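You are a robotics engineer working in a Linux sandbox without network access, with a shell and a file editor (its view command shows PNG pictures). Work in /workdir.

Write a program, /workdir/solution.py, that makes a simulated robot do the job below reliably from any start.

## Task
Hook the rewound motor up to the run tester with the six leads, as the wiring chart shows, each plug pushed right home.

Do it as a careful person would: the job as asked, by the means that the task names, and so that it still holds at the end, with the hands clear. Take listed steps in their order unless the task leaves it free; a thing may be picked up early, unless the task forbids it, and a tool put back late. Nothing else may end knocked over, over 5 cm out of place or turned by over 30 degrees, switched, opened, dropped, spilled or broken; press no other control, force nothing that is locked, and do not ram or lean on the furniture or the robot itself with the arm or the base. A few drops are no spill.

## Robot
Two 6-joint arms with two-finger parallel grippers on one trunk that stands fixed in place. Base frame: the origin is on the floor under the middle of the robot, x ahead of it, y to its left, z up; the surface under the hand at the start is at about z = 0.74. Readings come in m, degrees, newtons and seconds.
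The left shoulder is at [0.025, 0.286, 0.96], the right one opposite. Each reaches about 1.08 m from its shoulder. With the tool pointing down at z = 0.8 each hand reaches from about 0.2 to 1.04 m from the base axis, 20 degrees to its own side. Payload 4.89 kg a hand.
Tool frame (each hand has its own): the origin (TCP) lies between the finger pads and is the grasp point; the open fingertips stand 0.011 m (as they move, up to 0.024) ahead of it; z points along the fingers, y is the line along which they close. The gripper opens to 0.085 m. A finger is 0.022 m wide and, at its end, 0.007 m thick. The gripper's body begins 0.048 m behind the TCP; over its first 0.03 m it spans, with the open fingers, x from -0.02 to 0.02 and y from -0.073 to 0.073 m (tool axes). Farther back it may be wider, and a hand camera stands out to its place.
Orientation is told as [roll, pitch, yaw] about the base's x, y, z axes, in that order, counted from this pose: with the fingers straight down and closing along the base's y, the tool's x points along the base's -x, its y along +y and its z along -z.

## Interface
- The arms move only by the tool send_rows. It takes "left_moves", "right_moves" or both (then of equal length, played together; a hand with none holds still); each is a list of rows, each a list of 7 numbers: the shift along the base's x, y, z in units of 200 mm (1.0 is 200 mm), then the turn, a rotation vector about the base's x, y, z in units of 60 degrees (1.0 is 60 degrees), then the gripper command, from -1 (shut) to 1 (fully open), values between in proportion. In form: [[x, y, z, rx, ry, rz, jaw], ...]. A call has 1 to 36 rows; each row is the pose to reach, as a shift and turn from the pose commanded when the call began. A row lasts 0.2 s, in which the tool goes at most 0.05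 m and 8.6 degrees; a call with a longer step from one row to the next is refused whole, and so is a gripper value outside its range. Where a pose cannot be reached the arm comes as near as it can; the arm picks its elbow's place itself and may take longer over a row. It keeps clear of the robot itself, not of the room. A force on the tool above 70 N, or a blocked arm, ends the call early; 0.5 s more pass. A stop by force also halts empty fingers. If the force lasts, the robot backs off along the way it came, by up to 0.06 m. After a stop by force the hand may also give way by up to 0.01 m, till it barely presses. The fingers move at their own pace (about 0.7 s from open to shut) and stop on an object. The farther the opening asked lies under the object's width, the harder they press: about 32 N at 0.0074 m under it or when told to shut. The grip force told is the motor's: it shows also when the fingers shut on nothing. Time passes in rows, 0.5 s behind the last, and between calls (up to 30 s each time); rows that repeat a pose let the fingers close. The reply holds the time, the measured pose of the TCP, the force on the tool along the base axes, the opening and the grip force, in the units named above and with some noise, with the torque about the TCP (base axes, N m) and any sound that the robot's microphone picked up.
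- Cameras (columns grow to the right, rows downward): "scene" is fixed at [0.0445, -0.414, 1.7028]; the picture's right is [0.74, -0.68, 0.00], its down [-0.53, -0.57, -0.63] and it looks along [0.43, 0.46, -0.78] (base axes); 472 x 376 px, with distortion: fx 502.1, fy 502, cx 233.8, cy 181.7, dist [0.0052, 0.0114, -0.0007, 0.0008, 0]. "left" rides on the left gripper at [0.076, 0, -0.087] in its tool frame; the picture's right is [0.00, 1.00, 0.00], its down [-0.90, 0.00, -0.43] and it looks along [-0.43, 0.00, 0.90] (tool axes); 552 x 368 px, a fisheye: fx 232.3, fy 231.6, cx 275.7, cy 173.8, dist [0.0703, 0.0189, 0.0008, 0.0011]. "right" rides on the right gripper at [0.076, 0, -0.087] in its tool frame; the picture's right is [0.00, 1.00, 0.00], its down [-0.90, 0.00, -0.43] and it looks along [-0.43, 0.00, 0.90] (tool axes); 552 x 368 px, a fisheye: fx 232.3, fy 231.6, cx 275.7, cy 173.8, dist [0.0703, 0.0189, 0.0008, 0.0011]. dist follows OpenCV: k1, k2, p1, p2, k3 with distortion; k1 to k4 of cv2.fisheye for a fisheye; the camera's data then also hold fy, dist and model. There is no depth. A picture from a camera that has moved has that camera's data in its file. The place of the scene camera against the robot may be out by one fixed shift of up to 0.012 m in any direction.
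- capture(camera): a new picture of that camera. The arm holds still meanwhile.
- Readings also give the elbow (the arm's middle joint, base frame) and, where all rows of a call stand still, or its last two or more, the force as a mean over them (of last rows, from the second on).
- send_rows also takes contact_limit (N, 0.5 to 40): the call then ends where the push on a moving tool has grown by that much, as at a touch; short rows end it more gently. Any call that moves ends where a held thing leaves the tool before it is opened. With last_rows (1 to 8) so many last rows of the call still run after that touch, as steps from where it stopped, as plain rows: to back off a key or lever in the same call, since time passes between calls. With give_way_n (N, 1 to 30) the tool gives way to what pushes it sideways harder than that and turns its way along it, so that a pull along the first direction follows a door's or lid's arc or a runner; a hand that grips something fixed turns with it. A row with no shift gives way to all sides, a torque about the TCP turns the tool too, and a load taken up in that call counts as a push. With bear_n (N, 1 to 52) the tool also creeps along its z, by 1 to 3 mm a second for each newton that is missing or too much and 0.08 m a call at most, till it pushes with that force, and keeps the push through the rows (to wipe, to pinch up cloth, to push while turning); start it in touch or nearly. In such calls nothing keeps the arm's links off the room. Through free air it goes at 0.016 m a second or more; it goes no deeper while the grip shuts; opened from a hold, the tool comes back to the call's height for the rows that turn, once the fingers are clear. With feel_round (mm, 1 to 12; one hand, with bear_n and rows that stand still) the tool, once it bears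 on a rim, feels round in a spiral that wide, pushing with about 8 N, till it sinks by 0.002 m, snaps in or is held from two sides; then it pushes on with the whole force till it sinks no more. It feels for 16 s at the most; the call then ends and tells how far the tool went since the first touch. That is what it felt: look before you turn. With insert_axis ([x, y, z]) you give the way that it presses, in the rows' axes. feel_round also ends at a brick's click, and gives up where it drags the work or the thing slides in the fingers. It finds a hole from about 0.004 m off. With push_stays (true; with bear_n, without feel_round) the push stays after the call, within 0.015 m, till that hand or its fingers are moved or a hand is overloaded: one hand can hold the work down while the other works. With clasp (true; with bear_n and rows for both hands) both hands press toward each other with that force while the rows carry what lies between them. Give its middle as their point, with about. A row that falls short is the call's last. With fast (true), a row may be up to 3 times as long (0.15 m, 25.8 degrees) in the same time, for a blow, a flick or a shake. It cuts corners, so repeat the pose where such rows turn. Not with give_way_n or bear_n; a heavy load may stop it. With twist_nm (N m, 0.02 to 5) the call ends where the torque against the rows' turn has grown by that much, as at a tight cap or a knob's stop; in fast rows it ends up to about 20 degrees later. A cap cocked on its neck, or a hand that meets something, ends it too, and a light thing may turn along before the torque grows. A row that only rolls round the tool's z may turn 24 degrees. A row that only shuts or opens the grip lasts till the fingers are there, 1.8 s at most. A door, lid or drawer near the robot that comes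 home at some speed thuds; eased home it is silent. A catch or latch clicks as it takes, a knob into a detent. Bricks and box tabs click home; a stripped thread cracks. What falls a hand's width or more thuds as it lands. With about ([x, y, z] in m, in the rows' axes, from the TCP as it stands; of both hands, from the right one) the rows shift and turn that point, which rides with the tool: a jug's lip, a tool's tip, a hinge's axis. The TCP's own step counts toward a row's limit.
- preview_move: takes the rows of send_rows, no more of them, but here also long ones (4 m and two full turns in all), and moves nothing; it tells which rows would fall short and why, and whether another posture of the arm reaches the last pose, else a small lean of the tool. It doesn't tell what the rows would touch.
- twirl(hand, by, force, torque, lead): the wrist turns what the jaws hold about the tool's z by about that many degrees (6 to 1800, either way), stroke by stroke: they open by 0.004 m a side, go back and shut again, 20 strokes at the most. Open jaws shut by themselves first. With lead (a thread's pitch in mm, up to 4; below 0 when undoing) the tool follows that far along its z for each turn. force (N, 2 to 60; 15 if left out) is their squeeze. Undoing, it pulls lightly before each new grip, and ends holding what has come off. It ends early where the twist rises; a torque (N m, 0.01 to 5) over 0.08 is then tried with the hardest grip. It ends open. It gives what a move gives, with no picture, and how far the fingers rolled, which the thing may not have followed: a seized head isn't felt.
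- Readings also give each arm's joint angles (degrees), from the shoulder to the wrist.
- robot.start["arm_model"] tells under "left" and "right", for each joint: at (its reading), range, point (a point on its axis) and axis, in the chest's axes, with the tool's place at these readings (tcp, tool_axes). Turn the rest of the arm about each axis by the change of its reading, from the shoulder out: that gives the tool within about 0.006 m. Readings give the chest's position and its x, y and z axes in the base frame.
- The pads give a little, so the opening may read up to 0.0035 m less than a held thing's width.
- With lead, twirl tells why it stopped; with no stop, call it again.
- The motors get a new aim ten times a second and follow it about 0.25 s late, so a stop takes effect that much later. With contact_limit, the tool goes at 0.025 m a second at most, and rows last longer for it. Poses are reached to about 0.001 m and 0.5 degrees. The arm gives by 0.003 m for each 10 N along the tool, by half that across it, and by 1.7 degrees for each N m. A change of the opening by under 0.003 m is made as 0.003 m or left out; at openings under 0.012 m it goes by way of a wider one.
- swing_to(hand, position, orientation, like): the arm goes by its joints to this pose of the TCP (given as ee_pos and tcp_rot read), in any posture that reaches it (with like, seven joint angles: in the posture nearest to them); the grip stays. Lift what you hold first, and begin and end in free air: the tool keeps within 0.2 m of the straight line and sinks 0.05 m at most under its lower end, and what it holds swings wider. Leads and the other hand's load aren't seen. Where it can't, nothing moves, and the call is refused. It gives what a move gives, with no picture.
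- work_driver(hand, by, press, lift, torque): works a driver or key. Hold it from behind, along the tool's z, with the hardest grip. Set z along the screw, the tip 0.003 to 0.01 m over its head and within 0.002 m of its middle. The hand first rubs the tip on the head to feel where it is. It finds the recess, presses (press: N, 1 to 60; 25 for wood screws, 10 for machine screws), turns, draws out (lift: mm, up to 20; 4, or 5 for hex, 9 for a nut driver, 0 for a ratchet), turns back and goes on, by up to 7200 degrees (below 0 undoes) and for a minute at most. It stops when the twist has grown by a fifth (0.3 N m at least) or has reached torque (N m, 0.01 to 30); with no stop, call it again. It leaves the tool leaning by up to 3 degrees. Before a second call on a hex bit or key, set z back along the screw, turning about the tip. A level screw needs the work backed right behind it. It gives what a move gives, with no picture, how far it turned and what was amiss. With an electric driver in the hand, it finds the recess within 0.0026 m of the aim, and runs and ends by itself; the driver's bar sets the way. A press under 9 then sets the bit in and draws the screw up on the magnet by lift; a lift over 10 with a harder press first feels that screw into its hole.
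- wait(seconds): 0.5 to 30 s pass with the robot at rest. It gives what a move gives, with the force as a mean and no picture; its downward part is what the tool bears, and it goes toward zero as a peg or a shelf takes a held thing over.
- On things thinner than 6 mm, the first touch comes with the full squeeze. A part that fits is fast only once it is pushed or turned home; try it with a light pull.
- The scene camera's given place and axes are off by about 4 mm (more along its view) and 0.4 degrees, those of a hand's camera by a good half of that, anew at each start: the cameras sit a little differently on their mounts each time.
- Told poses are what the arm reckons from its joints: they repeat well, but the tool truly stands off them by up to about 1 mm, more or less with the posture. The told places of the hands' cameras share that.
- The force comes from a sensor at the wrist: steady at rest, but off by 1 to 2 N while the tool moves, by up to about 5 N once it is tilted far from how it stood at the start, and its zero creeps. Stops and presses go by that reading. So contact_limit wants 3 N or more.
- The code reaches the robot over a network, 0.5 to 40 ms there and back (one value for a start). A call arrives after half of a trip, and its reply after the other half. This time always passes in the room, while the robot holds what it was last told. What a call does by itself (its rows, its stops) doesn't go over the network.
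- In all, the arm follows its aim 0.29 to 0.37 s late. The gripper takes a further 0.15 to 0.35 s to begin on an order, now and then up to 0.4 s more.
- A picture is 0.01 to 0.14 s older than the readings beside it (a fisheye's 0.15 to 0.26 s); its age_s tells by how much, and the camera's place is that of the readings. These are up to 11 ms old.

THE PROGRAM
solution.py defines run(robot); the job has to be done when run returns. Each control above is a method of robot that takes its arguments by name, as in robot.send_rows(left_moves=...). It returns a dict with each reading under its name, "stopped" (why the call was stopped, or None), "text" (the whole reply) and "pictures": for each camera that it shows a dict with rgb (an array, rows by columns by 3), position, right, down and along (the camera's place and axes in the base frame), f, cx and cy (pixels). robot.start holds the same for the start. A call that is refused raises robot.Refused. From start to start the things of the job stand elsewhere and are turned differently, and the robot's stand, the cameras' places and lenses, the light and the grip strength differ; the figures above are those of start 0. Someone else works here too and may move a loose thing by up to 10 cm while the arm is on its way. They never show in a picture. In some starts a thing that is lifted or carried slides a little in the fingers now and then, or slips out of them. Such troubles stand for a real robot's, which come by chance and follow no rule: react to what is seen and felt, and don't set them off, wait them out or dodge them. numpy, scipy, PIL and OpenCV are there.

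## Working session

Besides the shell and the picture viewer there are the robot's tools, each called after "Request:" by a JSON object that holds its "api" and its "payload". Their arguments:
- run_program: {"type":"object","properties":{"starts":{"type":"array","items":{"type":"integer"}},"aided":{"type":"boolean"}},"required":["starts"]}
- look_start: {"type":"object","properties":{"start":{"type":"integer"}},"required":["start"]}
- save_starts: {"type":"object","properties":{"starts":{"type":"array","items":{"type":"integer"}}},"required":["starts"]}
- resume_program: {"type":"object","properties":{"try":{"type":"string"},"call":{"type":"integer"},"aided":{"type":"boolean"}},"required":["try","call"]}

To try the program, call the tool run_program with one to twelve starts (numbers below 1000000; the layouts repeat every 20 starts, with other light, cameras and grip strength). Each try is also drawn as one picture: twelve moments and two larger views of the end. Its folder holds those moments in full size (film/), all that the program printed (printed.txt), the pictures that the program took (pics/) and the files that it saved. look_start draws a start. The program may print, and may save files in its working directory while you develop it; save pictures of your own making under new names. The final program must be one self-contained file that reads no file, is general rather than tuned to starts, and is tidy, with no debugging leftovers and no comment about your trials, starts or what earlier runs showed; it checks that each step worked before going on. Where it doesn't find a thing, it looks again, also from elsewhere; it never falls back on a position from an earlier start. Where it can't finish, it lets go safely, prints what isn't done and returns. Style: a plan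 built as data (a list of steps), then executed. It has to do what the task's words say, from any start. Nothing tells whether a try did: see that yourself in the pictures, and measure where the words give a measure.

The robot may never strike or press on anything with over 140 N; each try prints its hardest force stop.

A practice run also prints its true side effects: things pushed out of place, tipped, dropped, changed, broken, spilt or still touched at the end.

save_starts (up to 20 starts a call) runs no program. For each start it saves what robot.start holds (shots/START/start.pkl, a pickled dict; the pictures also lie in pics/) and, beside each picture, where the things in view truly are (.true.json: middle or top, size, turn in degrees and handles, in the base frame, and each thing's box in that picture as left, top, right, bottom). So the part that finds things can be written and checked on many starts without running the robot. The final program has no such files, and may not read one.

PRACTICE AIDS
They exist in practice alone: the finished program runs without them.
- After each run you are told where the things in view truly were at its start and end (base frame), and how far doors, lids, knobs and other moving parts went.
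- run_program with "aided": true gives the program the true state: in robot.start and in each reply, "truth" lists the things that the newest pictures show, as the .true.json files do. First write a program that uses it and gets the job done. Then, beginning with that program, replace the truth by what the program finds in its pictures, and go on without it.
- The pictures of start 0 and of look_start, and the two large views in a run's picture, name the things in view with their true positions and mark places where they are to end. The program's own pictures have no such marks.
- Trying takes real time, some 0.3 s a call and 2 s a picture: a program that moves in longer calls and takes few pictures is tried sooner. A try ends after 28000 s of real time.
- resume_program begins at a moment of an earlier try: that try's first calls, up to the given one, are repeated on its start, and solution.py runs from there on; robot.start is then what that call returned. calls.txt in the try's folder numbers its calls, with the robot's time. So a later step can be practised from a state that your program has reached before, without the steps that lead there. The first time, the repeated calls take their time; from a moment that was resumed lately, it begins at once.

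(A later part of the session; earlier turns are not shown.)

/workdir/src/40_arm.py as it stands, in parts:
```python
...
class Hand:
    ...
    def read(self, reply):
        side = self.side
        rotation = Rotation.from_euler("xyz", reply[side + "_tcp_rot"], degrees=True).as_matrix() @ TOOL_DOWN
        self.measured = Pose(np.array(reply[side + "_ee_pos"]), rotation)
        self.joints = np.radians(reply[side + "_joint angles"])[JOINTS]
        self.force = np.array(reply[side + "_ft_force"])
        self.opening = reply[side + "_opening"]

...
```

```bash
cd /workdir && ls -la . src dev runs && wc -l src/* dev/*
```

```text
.:
total 68
drwxr-xr-x  9 agent agent  4096 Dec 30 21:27 .
drwxr-xr-x 22 root  root   4096 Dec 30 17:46 ..
drwxr-xr-x  2 agent agent  4096 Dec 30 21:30 dev
drwxr-xr-x  2 agent agent  4096 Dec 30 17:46 pics
drwxr-xr-x 22 agent agent  4096 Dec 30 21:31 runs
drwxr-xr-x 22 agent agent  4096 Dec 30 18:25 shots
-rw-r--r--  1 agent agent 28382 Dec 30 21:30 solution.py
drwxr-xr-x  2 agent agent  4096 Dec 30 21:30 src
drwxr-xr-x  3 agent agent  4096 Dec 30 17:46 start0
drwxr-xr-x  2 agent agent  4096 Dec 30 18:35 tmp

dev:
total 68
drwxr-xr-x 2 agent agent 4096 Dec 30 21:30 .
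drwxr-xr-x 9 agent agent 4096 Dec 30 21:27 ..
-rw-r--r-- 1 agent agent 2706 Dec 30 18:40 base.py
-rw-r--r-- 1 agent agent 1676 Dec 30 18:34 cam.py
-rw-r--r-- 1 agent agent  536 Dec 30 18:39 crop.py
-rw-r--r-- 1 agent agent  568 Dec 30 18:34 e1.py
-rw-r--r-- 1 agent agent 1159 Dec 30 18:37 e2.py
-rw-r--r-- 1 agent agent  951 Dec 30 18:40 e3.py
-rw-r--r-- 1 agent agent 1096 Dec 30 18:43 e4.py
-rw-r--r-- 1 agent agent  518 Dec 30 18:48 e5.py
-rw-r--r-- 1 agent agent 1025 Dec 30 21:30 e6.py
-rw-r--r-- 1 agent agent 1636 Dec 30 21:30 hooks.py
-rw-r--r-- 1 agent agent 1625 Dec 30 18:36 kin.py
-rw-r--r-- 1 agent agent  520 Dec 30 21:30 load.py
-rw-r--r-- 1 agent agent  709 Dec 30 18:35 mont.py
-rw-r--r-- 1 agent agent 1425 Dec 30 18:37 mv.py
-rw-r--r-- 1 agent agent 1494 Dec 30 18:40 st.py

runs:
total 88
drwxr-xr-x 22 agent agent 4096 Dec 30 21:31 .
drwxr-xr-x  9 agent agent 4096 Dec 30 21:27 ..
drwxr-xr-x  4 agent agent 4096 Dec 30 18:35 002_start0
drwxr-xr-x  4 agent agent 4096 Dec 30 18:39 003_start0
drwxr-xr-x  4 agent agent 4096 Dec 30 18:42 004_start0
drwxr-xr-x  4 agent agent 4096 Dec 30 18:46 005_start0
drwxr-xr-x  4 agent agent 4096 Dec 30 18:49 006_start0
drwxr-xr-x  4 agent agent 4096 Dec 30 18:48 006_start1
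drwxr-xr-x  4 agent agent 4096 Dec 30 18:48 006_start10
drwxr-xr-x  4 agent agent 4096 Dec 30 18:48 006_start11
drwxr-xr-x  4 agent agent 4096 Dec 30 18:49 006_start2
drwxr-xr-x  4 agent agent 4096 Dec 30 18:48 006_start3
drwxr-xr-x  4 agent agent 4096 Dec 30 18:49 006_start4
drwxr-xr-x  4 agent agent 4096 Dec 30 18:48 006_start5
drwxr-xr-x  4 agent agent 4096 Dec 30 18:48 006_start6
drwxr-xr-x  4 agent agent 4096 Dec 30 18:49 006_start7
drwxr-xr-x  4 agent agent 4096 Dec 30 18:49 006_start8
drwxr-xr-x  4 agent agent 4096 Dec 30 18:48 006_start9
drwxr-xr-x  4 agent agent 4096 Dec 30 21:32 007_start12
drwxr-xr-x  4 agent agent 4096 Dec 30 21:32 007_start13
drwxr-xr-x  4 agent agent 4096 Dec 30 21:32 007_start14
drwxr-xr-x  4 agent agent 4096 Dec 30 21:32 007_start15

src:
total 40
drwxr-xr-x 2 agent agent 4096 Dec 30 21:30 .
drwxr-xr-x 9 agent agent 4096 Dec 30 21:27 ..
-rw-r--r-- 1 agent agent 3537 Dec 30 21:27 10_head.py
-rw-r--r-- 1 agent agent 9395 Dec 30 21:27 20_view.py
-rw-r--r-- 1 agent agent 6543 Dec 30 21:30 40_arm.py
-rw-r--r-- 1 agent agent 6246 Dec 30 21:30 50_cell.py
  101 src/10_head.py
  204 src/20_view.py
  128 src/40_arm.py
  122 src/50_cell.py
   42 dev/base.py
   32 dev/cam.py
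   10 dev/crop.py
   12 dev/e1.py
   27 dev/e2.py
   23 dev/e3.py
   25 dev/e4.py
   12 dev/e5.py
   15 dev/e6.py
   32 dev/hooks.py
   35 dev/kin.py
   11 dev/load.py
   12 dev/mont.py
   22 dev/mv.py
    1 dev/st.py
  866 total
```

```bash
cd /workdir && cat src/10_head.py src/20_view.py
```

```text
"""Hook the motor up to the run tester with the six leads."""
from collections import namedtuple

import cv2
import numpy as np
from scipy.optimize import least_squares
from scipy.spatial.transform import Rotation

# ---------------------------------------------------------------- the things of the job (metres)

TABLE = 0.74
PLUG_RADIUS, PIN, BODY, TAIL = 0.006, 0.016, 0.028, 0.010
CORD = 0.004
DISC_RADIUS = 0.009
COLOURS = ("red", "yellow", "green", "blue", "white")

# A device's frame: origin amid its sockets, x away from the robot, y to the left.
# Sockets are name: (x, y, colour); boxes are (x from, x to, y from, y to, height).
Model = namedtuple("Model", "height inward sockets boxes")
MODELS = {
    "motor": Model(
        0.151, (0, 0, -1),
        {"U": (-0.023, 0.042, "red"), "V": (-0.023, 0.0, "yellow"), "W": (-0.023, -0.042, "blue"),
         "EARTH": (0.023, 0.042, "green"), "P1": (0.023, 0.0, "white"), "P2": (0.023, -0.042, "white")},
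        ((-0.046, 0.056, -0.067, 0.067, 0.151), (-0.066, 0.072, -0.118, 0.082, 0.125),
         (-0.008, 0.014, 0.082, 0.122, 0.075))),
    "tester": Model(
        0.052, (1, 0, 0),
        {"L1": (0, 0.090, "red"), "L2": (0, 0.054, "yellow"), "L3": (0, 0.018, "blue"),
         "PE": (0, -0.018, "green"), "T1": (0, -0.054, "white"), "T2": (0, -0.090, "white")},
        ((0.0, 0.14, -0.114, 0.114, 0.12),)),
}

# ---------------------------------------------------------------- geometry

UP = np.array([0.0, 0.0, 1.0])


def unit(v):
    v = np.asarray(v, float)
    return v / np.linalg.norm(v)


def heading(degrees):
    return np.array([np.cos(np.radians(degrees)), np.sin(np.radians(degrees)), 0.0])


def bearing(v):
    return float(np.degrees(np.arctan2(v[1], v[0])))


def wrap(degrees):
    return (degrees + 180.0) % 360.0 - 180.0


def turn(vector):
    """The rotation matrix of a rotation vector in radians."""
    return cv2.Rodrigues(np.asarray(vector, float))[0]


def turn_between(a, b):
    """The rotation vector, in radians, that takes orientation a to orientation b."""
    return Rotation.from_matrix(b @ a.T).as_rotvec()


def tool_frame(z, towards_x):
    z = unit(z)
    x = unit(towards_x - z * (towards_x @ z))
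    return np.column_stack([x, np.cross(z, x), z])


class Device:
    """The motor or the tester, standing on the table at (x, y) and turned by yaw degrees."""

    def __init__(self, name, x, y, yaw):
        self.name, self.model = name, MODELS[name]
        self.pose = np.array([x, y, yaw], float)
        self.origin = np.array([x, y, TABLE])
        self.axes = np.column_stack([heading(yaw), heading(yaw + 90), UP])
        self.inward = self.axes @ self.model.inward
        across = self.axes[:, 1]
        self.face_axes = across, np.cross(self.inward, across)

    def point(self, x, y, height=0.0):
        return self.origin + self.axes @ (x, y, height)

    def socket(self, name):
        x, y, _ = self.model.sockets[name]
        return self.point(x, y, self.model.height)

    def corners(self):
        return [np.array([self.point(x, y, z) for x in b[:2] for y in b[2:4] for z in (0, b[4])])
                for b in self.model.boxes]

    def distance(self, points):
        """The distance of each point from the device's boxes."""
        local = (np.atleast_2d(points) - self.origin) @ self.axes
        gaps = [np.maximum(np.maximum((b[0], b[2], -1) - local, local - (b[1], b[3], b[4])), 0)
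                for b in self.model.boxes]
        return np.min([np.linalg.norm(g, axis=1) for g in gaps], axis=0)


# ---------------------------------------------------------------- pictures

class View:
    """A picture and its camera; mount is the camera's measured error (shift, turn) in its own axes."""

    def __init__(self, picture, mount=np.zeros(6), rgb=None):
        self.picture = picture
        told = Rotation.from_matrix(
            np.column_stack([picture["right"], picture["down"], picture["along"]])).as_matrix()
        self.position = np.asarray(picture["position"]) + told @ mount[:3]
        self.axes = told @ turn(mount[3:])
        self.rgb = white_balanced(picture["rgb"]) if rgb is None else rgb

    def remounted(self, mount):
        return View(self.picture, mount, self.rgb)

    def project(self, points):
        p, k = self.picture, self.picture["dist"]
        x, y, z = np.moveaxis((points - self.position) @ self.axes, -1, 0)
        radius = np.hypot(x, y) + 1e-9
        angle = np.arctan2(radius, z)
        if p["model"] == "fisheye":
            s = angle ** 2
            bent = angle * (1 + s * (k[0] + s * (k[1] + s * (k[2] + s * k[3]))))
        else:
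            flat = np.tan(np.minimum(angle, 1.2))
            bent = flat * (1 + flat ** 2 * (k[0] + flat ** 2 * k[1]))
        return np.stack([p["cx"] + p["f"] * bent * x / radius, p["cy"] + p["fy"] * bent * y / radius], -1)

    def sample(self, points):
        """The colours at a two-dimensional array of points; black outside the picture."""
        pixels = self.project(points).astype(np.float32)
        return np.maximum(cv2.remap(self.rgb, pixels[..., 0], pixels[..., 1], cv2.INTER_CUBIC), 0)


class Grid:
    """A level raster: rows run along x, columns along y."""

    def __init__(self, x_range, y_range, z, step):
        self.xs, self.ys = np.arange(*x_range, step), np.arange(*y_range, step)
        self.z, self.step, self.shape = z, step, (len(self.xs), len(self.ys))

    def points(self):
        x, y = np.meshgrid(self.xs, self.ys, indexing="ij")
        return np.stack([x, y, np.full_like(x, self.z)], -1)

    def pixel(self, points):
        points = np.asarray(points)
        return np.stack([points[..., 1] - self.ys[0], points[..., 0] - self.xs[0]], -1) / self.step

    def point(self, column, row):
        return np.array([self.xs[0] + row * self.step, self.ys[0] + column * self.step, self.z])

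    def read(self, image, points):
        pixels = self.pixel(points).astype(np.float32)
        flat = pixels.reshape(-1, pixels.shape[-2], 2)
        return cv2.remap(image, flat[..., 0], flat[..., 1], cv2.INTER_LINEAR).reshape(pixels.shape[:-1])

    def blur(self, image, width):
        return cv2.GaussianBlur(image, (0, 0), width / self.step)

    def disc(self, diameter):
        size = int(diameter / self.step) | 1
        return cv2.getStructuringElement(cv2.MORPH_ELLIPSE, (size, size))


def white_balanced(rgb):
    """The picture scaled so that its many grey surfaces come out neutral."""
    rgb = rgb.astype(np.float32)
    pixels = rgb[::3, ::3].reshape(-1, 3)
    pixels = pixels[(pixels.min(1) > 70) & (pixels.max(1) < 245)]
    gain = np.ones(3, np.float32)
    for tolerance in (0.25, 0.14, 0.09):
        scaled = pixels * gain
        grey = pixels[np.ptp(scaled, axis=1) < tolerance * scaled.max(1)]
        if len(grey) > 100:
            gain = np.median(grey.mean(1, keepdims=True) / grey, axis=0).astype(np.float32)
    return rgb * gain


def tints(rgb):
    """How strongly each pixel shows each of the leads' four hues, about 1 for the pure hue."""
    r, g, b = np.moveaxis(rgb, -1, 0)
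    top = np.maximum(np.maximum(r, g), b) + 20
    return {"red": (r - g - 1.5 * np.abs(g - b)) / top / 0.45,
            "yellow": (g - b - 0.8 * np.abs(r - g)) / top / 0.42,
            "green": (g - np.maximum(r, b)) / top / 0.32,
            "blue": np.minimum((b - r) / 0.58, (b - g) / 0.36) / top}


# ---------------------------------------------------------------- finding the devices

def search_device(name, views):
    """Likely places of a device, best first, from the pattern of its coloured sockets."""
    model = MODELS[name]
    grid = Grid((0.3, 1.0), (-0.55, 0.6), TABLE + model.height, 0.003)
    points = grid.points()
    maps = {colour: 0 for colour in COLOURS[:4]}
    for view in views:
        for colour, tint in tints(view.sample(points)).items():
            tint = np.clip(tint, 0, 1)
            spot = grid.blur(tint, 0.004) - grid.blur(tint, 0.013)
            maps[colour] = maps[colour] + cv2.dilate(np.clip(spot, 0, 0.35), grid.disc(0.009))
    found = []
    for yaw in range(-45, 46, 3):
        device, score = Device(name, 0, 0, yaw), 0
        for socket, (_, _, colour) in model.sockets.items():
            if colour != "white":
                shift = np.rint(device.socket(socket)[:2] / grid.step).astype(int)
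                score = score + np.sqrt(np.roll(maps[colour], tuple(-shift), (0, 1)))
        row, column = np.unravel_index(np.argmax(score), score.shape)
        found.append((score[row, column], Device(name, *grid.point(column, row)[:2], yaw)))
    best = []
    for _, device in sorted(found, key=lambda f: -f[0]):
        if all(np.linalg.norm(device.origin - other.origin) > 0.02 for other in best):
            best.append(device)
    return best[:3]


def find_disc(view, device, socket, reach):
    """The pixel of a socket's centre, from the round edge of its disc, or None."""
    centre, (u, v) = device.socket(socket), device.face_axes
    sight = view.position - centre
    if -sight @ device.inward < 0.17 * np.linalg.norm(sight):
        return None
    step, half = 0.0004, int((reach + 0.015) / 0.0004)
    ticks = np.arange(-half, half + 1) * step
    patch = view.sample(centre + ticks[None, :, None] * u + ticks[:, None, None] * v)
    patch = cv2.GaussianBlur(patch, (0, 0), 1.0)
    angles = np.linspace(0, 2 * np.pi, 40, endpoint=False)
    spokes = np.column_stack([np.cos(angles), np.sin(angles)])
    colour = device.model.sockets[socket][2]
    if colour != "white":
        image = np.clip(tints(patch)[colour], 0, 1.3)
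    else:
        image = patch.min(-1) / (np.percentile(patch.min(-1), 95) + 1)

    def along_spokes(places, radii):
        at = (places[:, None, None] + radii[None, None, :, None] / step * spokes[None, :, None]).astype(np.float32)
        flat = at.reshape(len(places), -1, 2)
        return cv2.remap(image, flat[..., 0], flat[..., 1], cv2.INTER_LINEAR).reshape(at.shape[:-1])

    offsets = np.arange(-reach, reach + 1e-6, 0.0008) / step
    places = half + np.stack(np.meshgrid(offsets, offsets), -1).reshape(-1, 2)
    faint = colour == "white" and device.name == "tester"
    if faint:
        rings = along_spokes(places, np.array([0.001, 0.006]))
        scores = np.sort(rings[..., 1], axis=1)[:, 8] - rings[..., 0].mean(1)
    else:
        rings = along_spokes(places, DISC_RADIUS + np.array([-0.002, 0.002]))
        scores = np.minimum(rings[..., 0] - rings[..., 1], 0.5).mean(1)
    place = places[np.argmax(scores)]
    if scores.max() < 0.15:
        return None
    radii = np.arange(0.0005, 0.006, 0.0002) if faint else np.arange(0.0062, 0.012, 0.0002)
    for _ in range(2):
        slope = np.gradient(along_spokes(place[None], radii)[0], axis=1) * (1 if faint else -1)
        weights = np.maximum(slope - 0.5 * slope.max(1, keepdims=True), 0) + 1e-9
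        edge = weights @ radii / weights.sum(1)
        sharp = slope.max(1) > 0.25 * np.percentile(slope.max(1), 75)
        if sharp.sum() < 24:
            return None
        terms = np.column_stack([spokes, np.ones(len(spokes))])[sharp]
        fit = least_squares(lambda c: (terms @ c - edge[sharp]) / 0.0003, [0, 0, np.median(edge)], loss="cauchy")
        place = place + fit.x[:2] / step
    if (np.abs(fit.fun) < 2).sum() < 24 or abs(fit.x[2] - (0.0026 if faint else DISC_RADIUS)) > 0.0012:
        return None
    x, y = (place - half) * step
    return view.project(centre + x * u + y * v)


def find_discs(view, device, reach):
    """(view, socket, pixel) for each socket whose disc shows within reach of its expected place."""
    found = [(view, socket, find_disc(view, device, socket, reach)) for socket in device.model.sockets]
    return [f for f in found if f[2] is not None]


def misfit(device, sightings):
    return np.array([view.project(device.socket(socket)) - pixel for view, socket, pixel in sightings])


def fit_device(device, sightings, stiffness=0.02):
    """The device where the sightings put it, and the number of sightings that agree."""
    if not sightings:
        return device, 0

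    def residuals(pose):
        drift = (pose - device.pose) * (1000, 1000, 1) * stiffness
        return np.r_[misfit(Device(device.name, *pose), sightings).ravel(), drift]

    pose = least_squares(residuals, device.pose, x_scale=(0.001, 0.001, 1), loss="soft_l1").x
    pose = least_squares(residuals, pose, x_scale=(0.001, 0.001, 1), loss="cauchy").x
    fitted = Device(device.name, *pose)
    return fitted, int((np.linalg.norm(misfit(fitted, sightings), axis=1) < 3).sum())


def locate_device(name, views):
    """The device as found in these views without any earlier knowledge, or None."""
    fits = [fit_device(guess, [s for view in views for s in find_discs(view, guess, 0.009)])
            for guess in search_device(name, views)]
    device, agreeing = max(fits, key=lambda fit: fit[1])
    return device if agreeing >= 4 else None
```

```bash
cd /workdir && cat src/40_arm.py src/50_cell.py dev/hooks.py dev/load.py dev/e6.py
```

```text
# ---------------------------------------------------------------- the arms

JOINTS = [0, 1, 3, 4, 5, 6]
TOOL_DOWN = np.diag([-1.0, 1.0, -1.0])
FULL_OPENING = 0.085
CAMERA = np.array([0.076, 0.0, -0.087])
FINGER_CORNER = np.array([-0.011, 0.0, 0.0235])
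# Balls (x, y, z, radius) that cover the nearly shut gripper; the first FINGER_BALLS are its fingertips.
FINGER_BALLS = 4
GRIPPER = np.array(
    [(0, s * y, z, r) for y, z, r in ((0.008, 0.012, 0.012), (0.012, -0.010, 0.014), (0.026, -0.027, 0.015),
                                      (0.040, -0.044, 0.014), (0.053, -0.062, 0.015), (0.028, -0.072, 0.024))
     for s in (-1, 1)]
    + [(0, 0, -0.10, 0.04), (0, 0, -0.14, 0.04), (0, 0, -0.18, 0.043), (0, 0, -0.242, 0.06),
       (0.083, 0, -0.102, 0.028), (0.05, 0, -0.12, 0.015)])

Pose = namedtuple("Pose", "position rotation")


def shifted(pose, shift):
    return Pose(pose.position + shift, pose.rotation)


class Kinematics:
    """One arm's joints, in the posture family that it starts in."""

    def __init__(self, start, side):
        model, chest = start["arm_model"][side], np.array(start["chest position"])
        self.home = np.radians(model["at"])[JOINTS]
        self.limits = np.radians(model["range"])[JOINTS]
        self.points = np.array(model["point"])[JOINTS] + chest
        self.axes = np.array([unit(model["axis"][j]) for j in JOINTS])
        self.tool = Pose(np.array(model["tcp"]) + chest,
                         Rotation.from_matrix(np.array(model["tool_axes"]).T).as_matrix())

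    def forward(self, joints):
        """The tool's pose, and a point on and the direction of each joint's axis."""
        rotation, shift, points, axes = np.eye(3), np.zeros(3), np.empty((6, 3)), np.empty((6, 3))
        for i, change in enumerate(joints - self.home):
            points[i], axes[i] = rotation @ self.points[i] + shift, rotation @ self.axes[i]
            rotation = rotation @ turn(self.axes[i] * change)
            shift = points[i] - rotation @ self.points[i]
        return Pose(rotation @ self.tool.position + shift, rotation @ self.tool.rotation), points, axes

    def inverse(self, pose, near=None):
        """The joints that reach the pose well inside their ranges, or None."""
        joints = np.array(self.home if near is None else near)
        for _ in range(40):
            now, points, axes = self.forward(joints)
            error = np.r_[pose.position - now.position, 0.3 * cv2.Rodrigues(pose.rotation @ now.rotation.T)[0][:, 0]]
            if np.linalg.norm(error) < 2e-4:
                if near is None:
                    joints[5] = np.radians(wrap(np.degrees(joints[5])))
                margin = np.minimum(joints - self.limits[:, 0], self.limits[:, 1] - joints)
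                regular = joints[2] > np.radians(22) and np.radians(22) < joints[4] < np.radians(158)
                return joints if regular and margin.min() > np.radians(2.5) else None
            jacobian = np.vstack([np.cross(axes, now.position - points).T, 0.3 * axes.T])
            change = np.linalg.solve(jacobian.T @ jacobian + 1e-4 * np.eye(6), jacobian.T @ error)
            joints += change * min(1, 0.5 / np.abs(change).max())
        return None

    def balls(self, joints):
        """Balls (x, y, z, radius) that cover the gripper and the arm."""
        pose, points, axes = self.forward(joints)
        gripper = np.column_stack([pose.position + GRIPPER[:, :3] @ pose.rotation.T, GRIPPER[:, 3]])
        upper_end = points[2] + axes[1] * ((points[1] - points[2]) @ axes[1])
        links = [(points[1], upper_end, 0.07, 5), (points[2], points[3], 0.06, 7), (points[3], points[4], 0.06, 3)]
        return np.vstack([gripper] + [np.column_stack([np.linspace(a, b, n), np.full(n, radius)])
                                      for a, b, radius, n in links])


class Hand:
    """One arm: what it was last told and what it last read."""

    def __init__(self, robot, side):
        self.side, self.arm = side, Kinematics(robot.start, side)
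        self.mount = np.zeros(6)
        self.read(robot.start)
        self.pose, self.jaw = self.measured, 2 * min(self.opening / FULL_OPENING, 1) - 1

    def read(self, reply):
        side = self.side
        rotation = Rotation.from_euler("xyz", reply[side + "_tcp_rot"], degrees=True).as_matrix() @ TOOL_DOWN
        self.measured = Pose(np.array(reply[side + "_ee_pos"]), rotation)
        self.joints = np.radians(reply[side + "_joint angles"])[JOINTS]
        self.force = np.array(reply[side + "_ft_force"])
        self.opening = reply[side + "_opening"]

    def set_opening(self, opening):
        self.jaw = 2 * opening / FULL_OPENING - 1

    def rows(self, poses):
        return [[*((pose.position - self.pose.position) / 0.2).tolist(),
                 *(np.degrees(turn_between(self.pose.rotation, pose.rotation)) / 60).tolist(), float(self.jaw)]
                for pose in poses]

    def astray(self):
        """Whether the tool stands noticeably off the pose that it was told."""
        return (np.linalg.norm(self.measured.position - self.pose.position) > 0.01
                or np.linalg.norm(turn_between(self.measured.rotation, self.pose.rotation)) > np.radians(4))


def between(a, b, share):
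    return Pose(a.position + (b.position - a.position) * share,
                turn(turn_between(a.rotation, b.rotation) * share) @ a.rotation)


def paced(poses, step=0.04, angle=8.0):
    """Evenly spaced rows along a line of poses, none longer than step metres or angle degrees."""
    marks = np.cumsum([0] + [max(np.linalg.norm(b.position - a.position) / step,
                                 np.degrees(np.linalg.norm(turn_between(a.rotation, b.rotation))) / angle, 1e-6)
                             for a, b in zip(poses, poses[1:])])
    places = np.interp(np.linspace(0, marks[-1], int(np.ceil(marks[-1])) + 1)[1:], marks, np.arange(len(poses)))
    firsts = np.minimum(places.astype(int), len(poses) - 2)
    return [between(poses[i], poses[i + 1], place - i) for i, place in zip(firsts, places)]


def facing(azimuth, tilt):
    """The tool leaning tilt degrees from straight down, its fingers and its camera towards the azimuth."""
    ahead, tilt = heading(azimuth), np.radians(tilt)
    return tool_frame(ahead * np.sin(tilt) - UP * np.cos(tilt), ahead)


def viewpoint(target, distance, rotation):
    """The pose from which the hand's camera sees the target in the part of the picture free of fingers."""
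    return Pose(target - rotation @ (CAMERA + distance * np.array([-0.21, 0, 0.98])), rotation)


# ---------------------------------------------------------------- moving about the bench

class Setback(Exception):
    """A step did not work this time."""


class Cell:
    """Both hands, what is known to stand on the bench, and safe moves among it."""

    def __init__(self, robot):
        self.robot = robot
        self.hands = {side: Hand(robot, side) for side in ("left", "right")}
        self.devices = {}
        self.plugged = {}

    def other(self, hand):
        return self.hands["right" if hand.side == "left" else "left"]

    def middle(self):
        return np.mean([device.origin for device in self.devices.values()], axis=0)

    def look(self, hand):
        return View(self.robot.capture(camera=hand.side)["pictures"][hand.side], hand.mount)

    def play(self, paths, **options):
        """Send each hand along its rows of poses; returns the reply."""
        count = max(len(path) for path in paths.values())
        calls = -(-count // 36)
        size = -(-count // calls)
        for first in range(0, count, size):
            parts = {hand: [path[min(i, len(path) - 1)] for i in range(first, min(first + size, count))]
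                     for hand, path in paths.items()}
            reply = self.robot.send_rows(**{hand.side + "_moves": hand.rows(part) for hand, part in parts.items()},
                                         **options)
            for hand in self.hands.values():
                hand.read(reply)
            for hand, part in parts.items():
                hand.pose = part[-1]
                if reply["stopped"] or "bear_n" in options or hand.astray():
                    hand.pose = hand.measured
            if reply["stopped"]:
                break
        return reply

    def move(self, hand, *poses, step=0.04, rest=0, **options):
        """Move straight through the poses and stay there for rest more rows."""
        return self.play({hand: paced([hand.pose, *poses], step) + [poses[-1]] * rest}, **options)

    def set_fingers(self, hand, opening):
        hand.set_opening(opening)
        return self.play({hand: [hand.pose]})

    def clearance(self, hand, joints, fingers=True, cords=False):
        """The least gap between the arm and the room, the devices, the plugs in them and the other arm."""
        balls = hand.arm.balls(joints)
        centres, radii = balls[:, :3], balls[:, 3]
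        gaps = [centres[FINGER_BALLS:, 2] - radii[FINGER_BALLS:] - TABLE]
        other = self.other(hand)
        others = other.arm.balls(other.joints)
        gaps.append((np.linalg.norm(centres[:, None] - others[:, :3], axis=2) - others[:, 3]).min(1) - radii - 0.02)
        if len(self.devices) == len(MODELS):
            x, y, z = (centres - self.middle()).T
            chart = np.column_stack([0.17 + 0.25 * np.maximum(z - 0.1, 0) - x, np.abs(y) - 0.28, z - 0.48])
            gaps += [np.linalg.norm(np.maximum(chart, 0), axis=1) - radii, 0.675 - y - radii, 0.45 - x - radii]
        first = 0 if fingers else FINGER_BALLS
        centres, radii = centres[first:], radii[first:]
        gaps += [device.distance(centres) - radii for device in self.devices.values()]
        for name, socket in self.plugged:
            device = self.devices[name]
            for out, radius in [(0.008, 0.007), (0.022, 0.007), (0.034, 0.005)] + [(0.055, 0.025)] * cords:
                gaps.append(np.linalg.norm(centres - device.socket(socket) + out * device.inward, axis=1)
                            - radii - radius)
        return min(gap.min() for gap in gaps)

    def route(self, hand, goal, height):
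        """A line of poses to the goal that keeps clear of everything and crosses at that height or more."""
        start, first, last = hand.pose, hand.joints, hand.arm.inverse(goal)
        if last is None:
            raise Setback("a pose is out of reach")
        shares = np.linspace(0, 1, 13)
        blends = [first + (last - first) * share for share in shares]
        rotations = [hand.arm.forward(joints)[0].rotation for joints in blends]
        rotations[0], rotations[-1] = start.rotation, goal.rotation
        ends = [self.clearance(hand, joints, cords=True) for joints in (first, last)]
        best, best_gap = None, -np.inf
        for rise, bow in [(0, 0), (0.04, 0), (0.02, 0.06), (0.08, 0), (0.08, 0.08), (0.13, 0), (0.13, 0.12),
                          (0.2, 0), (0.2, 0.12), (0.28, 0.06)]:
            a, b = (np.r_[p.position[:2], max(p.position[2], height + rise)] for p in (start, goal))
            crossing = [Pose(a + (b - a) * share + np.sin(np.pi * share) * np.array([-bow, 0, rise / 2]), rotation)
                        for share, rotation in zip(shares, rotations)]
            line = [start, between(start, crossing[0], 0.5), *crossing, between(crossing[-1], goal, 0.5), goal]
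            gap, joints = np.inf, first
            for i, pose in enumerate(line[1:-1]):
                joints = hand.arm.inverse(pose, joints)
                if joints is None:
                    gap = -np.inf
                    break
                wanted = min(0.015, ends[0] - 0.002 if i < 3 else 1, ends[1] - 0.002 if i > len(line) - 6 else 1)
                gap = min(gap, self.clearance(hand, joints, cords=True) - wanted)
            if gap > best_gap:
                best, best_gap = line, gap
            if gap >= 0:
                break
        if best_gap < -0.012:
            raise Setback("no clear way for the %s hand" % hand.side)
        return best

    def travel(self, goals, height=TABLE + 0.1, rest=2):
        """Take each hand to its goal by a clear route."""
        paths = {hand: paced(self.route(hand, goal, height)) + [goal] * rest for hand, goal in goals.items()}
        reply = self.play(paths)
        for hand, goal in goals.items():
            if reply["stopped"] or np.linalg.norm(hand.measured.position - goal.position) > 0.01:
                raise Setback("the %s hand did not arrive: %s" % (hand.side, reply["stopped"]))

    def park(self, hand):
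        side = 1 if hand.side == "left" else -1
        goal = Pose(np.array([0.36, 0.36 if side > 0 else -0.60, 1.24]), facing(180, 0))
        if np.linalg.norm(hand.pose.position - goal.position) > 0.02:
            self.travel({hand: goal}, rest=0)


# ---- dev hooks
import time, pickle, sys
_T0=time.time();_LOG=open('log.txt','w');_N=[0,0,0.]
def log(*a):
    _LOG.write(f'[{time.time()-_T0:5.0f}s c{_N[0]} t={_N[2]}] '+' '.join(str(x) for x in a)+'\n');_LOG.flush()
np.set_printoptions(precision=4,suppress=True,linewidth=200)
class Spy:
    def __init__(s,r): s.r=r;s.start=r.start;s.Refused=r.Refused;s.last=r.start
    def __getattr__(s,n):
        f=getattr(s.r,n)
        def g(**k):
            r=f(**k);_N[0]+=1
            if 't' in r:_N[2]=r['t'];s.last=r
            if n=='capture':
                c=k['camera'];p=dict(r['pictures'][c]);log('cap',c)
                p.pop('rgb');pickle.dump(dict(pic=p,last={a:b for a,b in s.last.items() if a!='pictures'},state=_STATE()),open(f'c_{_N[0]:03d}_{c}.pkl','wb'))
            else:
                hs=[h for h in('left','right') if h+'_moves' in k]
                x=' '.join(f"{h[0].upper()}{len(k[h+'_moves'])} p={r[h+'_ee_pos']} r={r[h+'_tcp_rot']} F={r[h+'_ft_force']} o={r[h+'_opening']}" for h in hs if h+'_ee_pos' in r)
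                ex=[l[:110] for l in r['text'].split('\n') if not l.startswith(('left_','right_','chest','t:','left joints','right joints'))]
                log(' ',n[:4],x,{a:b for a,b in k.items() if 'moves' not in a and a!='insert_axis'} or '',ex or '')
            return r
        return g
_CELL=[None]
def _STATE():
    c=_CELL[0]
    if c is None:return None
    return dict(mounts={s:h.mount for s,h in c.hands.items()},devices={n:d.pose for n,d in c.devices.items()},plugged=list(c.plugged))
_ci=Cell.__init__
def _init(s,robot,*a,**k): _ci(s,robot,*a,**k);_CELL[0]=s
Cell.__init__=_init
import glob,pickle,time,sys,os
for f in sorted(glob.glob('/workdir/src/*.py')):exec(compile(open(f).read(),f,'exec'))
np.set_printoptions(precision=4,suppress=True,linewidth=200)
def loadc(f):
    d=pickle.load(open(f,'rb'))
    if 'rgb' not in d['pic']:
        a,b=os.path.split(f);n,c=b[2:-4].split('_')
        off=int(open(a+'/off').read()) if os.path.exists(a+'/off') else 0
        d['pic']['rgb']=cv2.imread(f'{a}/pics/{int(n)+off:03d}_{c}.png')[:,:,::-1].copy()
    d['side']=f[:-4].split('_')[-1]
    return d
def run(robot):
    c=Cell(Spy(robot));L,R=c.hands['left'],c.hands['right']
    vs=[]
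    for x in(.44,.58):
        c.travel({L:Pose(np.array([x,.21,1.04]),facing(180,0)),R:Pose(np.array([x,-.21,1.04]),facing(180,0))})
        vs+=[c.look(L),c.look(R)]
    for n in MODELS:c.devices[n]=locate_device(n,vs)
    m,t=c.devices['motor'],c.devices['tester'];mp=m.point(0,0,.151);tp=t.point(0,0,.052)
    for h,s in((L,1),(R,-1)):
        c.park(c.other(h));h.set_opening(.02)
        def down(az,a): return tool_frame(heading(az)*np.cos(np.radians(a))-UP*np.sin(np.radians(a)),-UP)
        for tg,d,rot in [(mp,.2,facing(180,0)),(mp,.17,down(325 if s>0 else 345,55)),(mp,.17,facing(180-s*70,12)),(mp,.17,facing(180-s*110,30)),(mp,.17,facing(180-s*150,12)),
            (tp-.055*t.inward,.16,facing(t.pose[2],40)),(tp-.07*t.inward,.2,facing(t.pose[2]+s*50,25)),(tp-.04*t.inward,.22,facing(180,-25))]:
            try:c.travel({h:viewpoint(tg,d,rot)});c.look(h)
            except Setback as e:log('skip',e);print('skip',h.side,e)
```

```bash
cd /workdir && cat dev/mont.py dev/crop.py && ls runs/007_start12 runs/007_start12/pics && cut -c1-220 runs/007_start12/log.txt | head -60; cat shots/12/pics/*scene*.true.json | head -c 1500
```

```text
import sys,pickle,cv2,numpy as np
out=sys.argv[1];cols=int(sys.argv[2]);sc=float(sys.argv[3]);ims=[]
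for f in sys.argv[4:]:
    im=pickle.load(open(f,'rb'))['pic']['rgb'][:,:,::-1].copy() if f.endswith('pkl') else cv2.imread(f)
    c=np.zeros((376,552,3),np.uint8)
    k=min(1,376/im.shape[0],552/im.shape[1])
    if k<1: im=cv2.resize(im,None,fx=k,fy=k,interpolation=cv2.INTER_AREA)
    c[:im.shape[0],:im.shape[1]]=im[:376,:552]
    c=cv2.resize(c,None,fx=sc,fy=sc,interpolation=cv2.INTER_CUBIC)
    cv2.putText(c,f.split('/')[-1][:-4],(5,18),0,.55,(255,0,255),2);ims.append(c)
while len(ims)%cols: ims.append(ims[0]*0)
cv2.imwrite(out,np.vstack([np.hstack(ims[i:i+cols]) for i in range(0,len(ims),cols)]))
import sys,pickle,cv2,numpy as np
ims=[]
sc=int(sys.argv[2]);w=int(sys.argv[3])
for a in sys.argv[4:]:
    f,x,y=a.split(',');x=int(x);y=int(y)
    im=pickle.load(open(f,'rb'))['pic']['rgb'][:,:,::-1].copy() if f.endswith('pkl') else cv2.imread(f)
    c=cv2.getRectSubPix(im,(w,w),(x-.5,y-.5));ims.append(cv2.resize(c,None,fx=sc,fy=sc,interpolation=cv2.INTER_CUBIC))
cols=min(len(ims),1900//(w*sc))
while len(ims)%cols: ims.append(ims[0]*0)
cv2.imwrite(sys.argv[1],np.vstack([np.hstack(ims[i:i+cols]) for i in range(0,len(ims),cols)]))
runs/007_start12:
c_002_left.pkl
c_003_right.pkl
c_005_left.pkl
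c_006_right.pkl
c_009_left.pkl
c_011_left.pkl
c_013_left.pkl
c_015_left.pkl
c_017_left.pkl
c_019_left.pkl
c_021_left.pkl
c_023_left.pkl
c_026_right.pkl
c_028_right.pkl
c_030_right.pkl
c_032_right.pkl
c_034_right.pkl
calls.txt
film
film.png
log.txt
pics
printed.txt
solution.py

runs/007_start12/pics:
000_left.json
000_left.png
000_right.json
000_right.png
000_scene.json
000_scene.png
002_left.json
002_left.png
003_right.json
003_right.png
005_left.json
005_left.png
006_right.json
006_right.png
010_left.json
010_left.png
012_left.json
012_left.png
015_left.json
015_left.png
017_left.json
017_left.png
019_left.json
019_left.png
022_left.json
022_left.png
024_left.json
024_left.png
027_left.json
027_left.png
031_right.json
031_right.png
034_right.json
034_right.png
036_right.json
036_right.png
039_right.json
039_right.png
041_right.json
041_right.png
[    2s c1 t=2.4]   send L8 p=[0.4399, 0.2098, 1.0399] r=[0.0, 0.0, 0.0] F=[0.3, 0.5, 0.3] o=0.0851 R8 p=[0.44, -0.2099, 1.0401] r=[0.0, 0.0, 0.0] F=[0.0, -0.3, 0.4] o=0.0851  
[    2s c2 t=2.4] cap left
[    3s c3 t=2.4] cap right
[    4s c4 t=4.5]   send L6 p=[0.5805, 0.2102, 1.0394] r=[0.0, 0.0, 0.0] F=[-0.1, 0.4, -0.1] o=0.0851 R6 p=[0.5802, -0.2101, 1.0394] r=[0.0, 0.0, 0.0] F=[0.1, 0.2, -0.5] o=0.0851  
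[    5s c5 t=4.5] cap left
[    6s c6 t=4.5] cap right
[    9s c7 t=8.8]   send R13 p=[0.3601, -0.5992, 1.2401] r=[0.1, -0.1, 0.0] F=[0.6, -0.6, -1.1] o=0.0851  
[   10s c8 t=10.7]   send L6 p=[0.7072, 0.2281, 0.9997] r=[-0.1, 0.0, 0.0] F=[-0.5, 0.3, 0.5] o=0.02  
[   11s c9 t=10.7] cap left
[   13s c10 t=13.3]   send L9 p=[0.6625, 0.2348, 0.9795] r=[0.1, -35.0, -35.1] F=[-0.4, 1.2, 0.5] o=0.02  
[   13s c11 t=13.3] cap left
[   15s c12 t=16.1]   send L10 p=[0.6925, 0.1753, 0.9604] r=[-0.1, 11.8, -69.8] F=[0.1, 0.4, 0.4] o=0.02  
[   16s c13 t=16.1] cap left
[   17s c14 t=18.5]   send L8 p=[0.6479, 0.1571, 0.9394] r=[-0.1, 30.0, -110.0] F=[1.0, 0.0, 0.6] o=0.02  
[   18s c15 t=18.5] cap left
[   19s c16 t=20.9]   send L8 p=[0.6252, 0.1999, 0.9605] r=[0.0, 12.2, -150.1] F=[0.5, 0.3, 0.2] o=0.02  
[   20s c17 t=20.9] cap left
[   22s c18 t=23.7]   send L10 p=[0.507, -0.0287, 0.8181] r=[0.2, 40.1, 172.3] F=[0.0, 1.6, 0.7] o=0.02  
[   23s c19 t=23.7] cap left
[   24s c20 t=26.6]   send L10 p=[0.5116, -0.0887, 0.8766] r=[-0.1, 24.9, -137.8] F=[0.1, 0.4, 0.3] o=0.02  
[   25s c21 t=26.6] cap left
[   28s c22 t=31.4]   send L20 p=[0.5709, -0.0411, 0.921] r=[0.1, -25.2, -0.2] F=[-0.5, 0.4, 0.0] o=0.02  
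[   29s c23 t=31.4] cap left
[   31s c24 t=35.0]   send L14 p=[0.3599, 0.3598, 1.2388] r=[-0.1, -0.3, 0.2] F=[0.2, 0.1, -0.3] o=0.02  
[   31s c24 t=35.0] skip a pose is out of reach
[   35s c25 t=40.9]   send R26 p=[0.66, 0.2307, 0.979] r=[0.1, -34.9, -14.9] F=[-0.6, -1.1, 0.2] o=0.0203  
[   36s c26 t=40.9] cap right
[   36s c26 t=40.9] skip a pose is out of reach
[   36s c26 t=40.9] skip a pose is out of reach
[   40s c27 t=46.3]   send R23 p=[0.6248, 0.2554, 0.9606] r=[-0.1, 12.1, 149.8] F=[0.7, -0.6, -0.7] o=0.0203  
[   40s c28 t=46.3] cap right
[   42s c29 t=49.3]   send R11 p=[0.5064, -0.0291, 0.8183] r=[-0.1, 40.1, 172.1] F=[0.3, -1.1, 1.0] o=0.0203  
[   43s c30 t=49.3] cap right
[   45s c31 t=52.1]   send R10 p=[0.5273, 0.0276, 0.8765] r=[-0.1, 25.2, 122.2] F=[0.7, -0.5, -0.8] o=0.0203  
[   45s c32 t=52.1] cap right
[   49s c33 t=56.8]   send R19 p=[0.5711, -0.0411, 0.9212] r=[0.1, -25.0, -0.1] F=[-0.4, -0.9, -0.1] o=0.0203  
[   49s c34 t=56.8] cap right
{"time_s": 0.0, "things": [{"name": "red lead", "centre": [0.53, -0.18, 0.745], "corners": [[0.489, -0.059, 0.746], [0.535, -0.291, 0.755], [0.566, -0.284, 0.75], [0.529, -0.057, 0.746]], "top_z": 0.755, "box": [245, 239, 334, 317]}, {"name": "red plug", "centre": [0.488, -0.033, 0.746], "size": [0.012, 0.012, 0.054], "yaw": -177.0, "tilt": 90, "foot_top_z": [0.74, 0.752], "box": [235, 230, 246, 246]}, {"name": "red plug", "centre": [0.527, -0.031, 0.746], "size": [0.012, 0.012, 0.054], "yaw": 4.0, "tilt": 90, "foot_top_z": [0.74, 0.752], "box": [251, 226, 264, 240]}, {"name": "yellow lead", "centre": [0.412, 0.298, 0.742], "corners": [[0.401, 0.41, 0.742], [0.389, 0.175, 0.746], [0.429, 0.174, 0.746], [0.43, 0.411, 0.742]], "top_z": 0.746, "box": [159, 154, 190, 197]}, {"name": "yellow plug", "centre": [0.428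, 0.148, 0.746], "size": [0.012, 0.012, 0.054], "yaw": -2.0, "tilt": 90, "foot_top_z": [0.74, 0.752], "box": [189, 192, 196, 206]}, {"name": "yellow plug", "centre": [0.388, 0.149, 0.746], "size": [0.012, 0.012, 0.054], "yaw": 179.0, "tilt": 90, "foot_top_z": [0.74, 0.752], "box": [173, 196, 180, 208]}, {"name": "blue lead", "centre": [0.679, -0.296, 0.742], "corners": [[0.555, -0.276, 0.746], [0.555, -0.316, 0.746], [0.792, -0.311, 0.742], [0.791, -0.283, 0.742]], "top_z": 0.746, "box": [325, 280, 446, 328]}, {"name": "blue plug", "centre": [0.529, -0.316, 0.746], "size": [0.012, 0.012, 0.054], "yaw": -90.0, "tilt": 90, "foot_top_z": [0.74, 0.752], "box": [309, 325, 339
```

```bash
cd /workdir && cut -c1-150 runs/007_start12/calls.txt | head -50; cat runs/007_start12/pics/010_left.json; python -c "
import pickle
d=pickle.load(open('runs/007_start12/c_009_left.pkl','rb'));print(d['pic'])"
```

```text
1 2.4 s send_rows
2 2.4 s capture
3 2.5 s capture
4 4.5 s send_rows
5 4.5 s capture
6 4.6 s capture
7 8.8 s send_rows
8 10.7 s send_rows
9 10.7 s capture
10 13.3 s send_rows
11 13.3 s capture
12 16.1 s send_rows
13 16.2 s capture
14 18.5 s send_rows
15 18.6 s capture
16 20.9 s send_rows
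17 21.0 s capture
18 23.7 s send_rows
19 23.8 s capture
20 26.6 s send_rows
21 26.6 s capture
22 31.4 s send_rows
23 31.4 s capture
24 35.0 s send_rows
25 40.9 s send_rows
26 41.0 s capture
27 46.3 s send_rows
28 46.4 s capture
29 49.3 s send_rows
30 49.4 s capture
31 52.1 s send_rows
32 52.2 s capture
33 56.8 s send_rows
34 56.8 s capture
{"position": [0.6316, 0.229, 1.0858], "right": [-0.0011, 1.0, -0.0011], "down": [0.9028, 0.0015, 0.43], "along": [0.43, -0.0006, -0.9028], "f": 232.3, "cx": 275.7, "cy": 173.8, "fy": 231.6, "dist": [0.0703, 0.0189, 0.0008, 0.0011], "model": "fisheye", "age_s": 0.165}{'position': array([0.6316, 0.229 , 1.0858]), 'right': array([-0.0011,  1.    , -0.0011]), 'down': array([0.9028, 0.0015, 0.43  ]), 'along': array([ 4.300e-01, -6.000e-04, -9.028e-01]), 'f': 232.3, 'cx': 275.7, 'cy': 173.8, 'fy': 231.6, 'dist': array([0.0703, 0.0189, 0.0008, 0.0011]), 'model': 'fisheye', 'age_s': 0.165}
```

```bash
cd /workdir && df -h . | tail -1 && cat > dev/load.py <<'EOF'
import glob,pickle,time,sys,os,json
for f in sorted(glob.glob('/workdir/src/*.py')):exec(compile(open(f).read(),f,'exec'))
np.set_printoptions(precision=4,suppress=True,linewidth=200)
def png_of(f):
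    a,b=os.path.split(f)
    cs=sorted(glob.glob(a+'/c_*.pkl'),key=lambda s:int(os.path.basename(s).split('_')[1]))
    ps=sorted([p for p in glob.glob(a+'/pics/*.png') if not os.path.basename(p).startswith('000')],key=lambda s:int(os.path.basename(s).split('_')[0]))
    return ps[len(ps)-len(cs)+cs.index(f)]
def loadc(f):
    d=pickle.load(open(f,'rb'))
    if 'rgb' not in d['pic']:
        p=png_of(f)
        assert np.allclose(json.load(open(p[:-4]+'.json'))['position'],d['pic']['position'],atol=2e-4),(f,p)
        d['pic']['rgb']=cv2.imread(p)[:,:,::-1].copy()
    d['side']=f[:-4].split('_')[-1];d['n']=int(os.path.basename(f).split('_')[1])
    return d
def loadrun(r):
    return [loadc(f) for f in sorted(glob.glob(r+'/c_*.pkl'),key=lambda s:int(os.path.basename(s).split('_')[1]))]
def truth(s):
    return json.load(open(f'/workdir/shots/{s%20}/pics/000_scene.true.json'))['things']
EOF
ls shots/12/pics; python dev/mont.py tmp/m.png 3 1 runs/007_start12/pics/0{10,12,15,17,19,22,24,27,31}_*.png
```

```text
/dev/vda        252G  1.7G   80G   2% /
000_left.json
000_left.png
000_left.true.json
000_right.json
000_right.png
000_right.true.json
000_scene.json
000_scene.png
000_scene.true.json
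```

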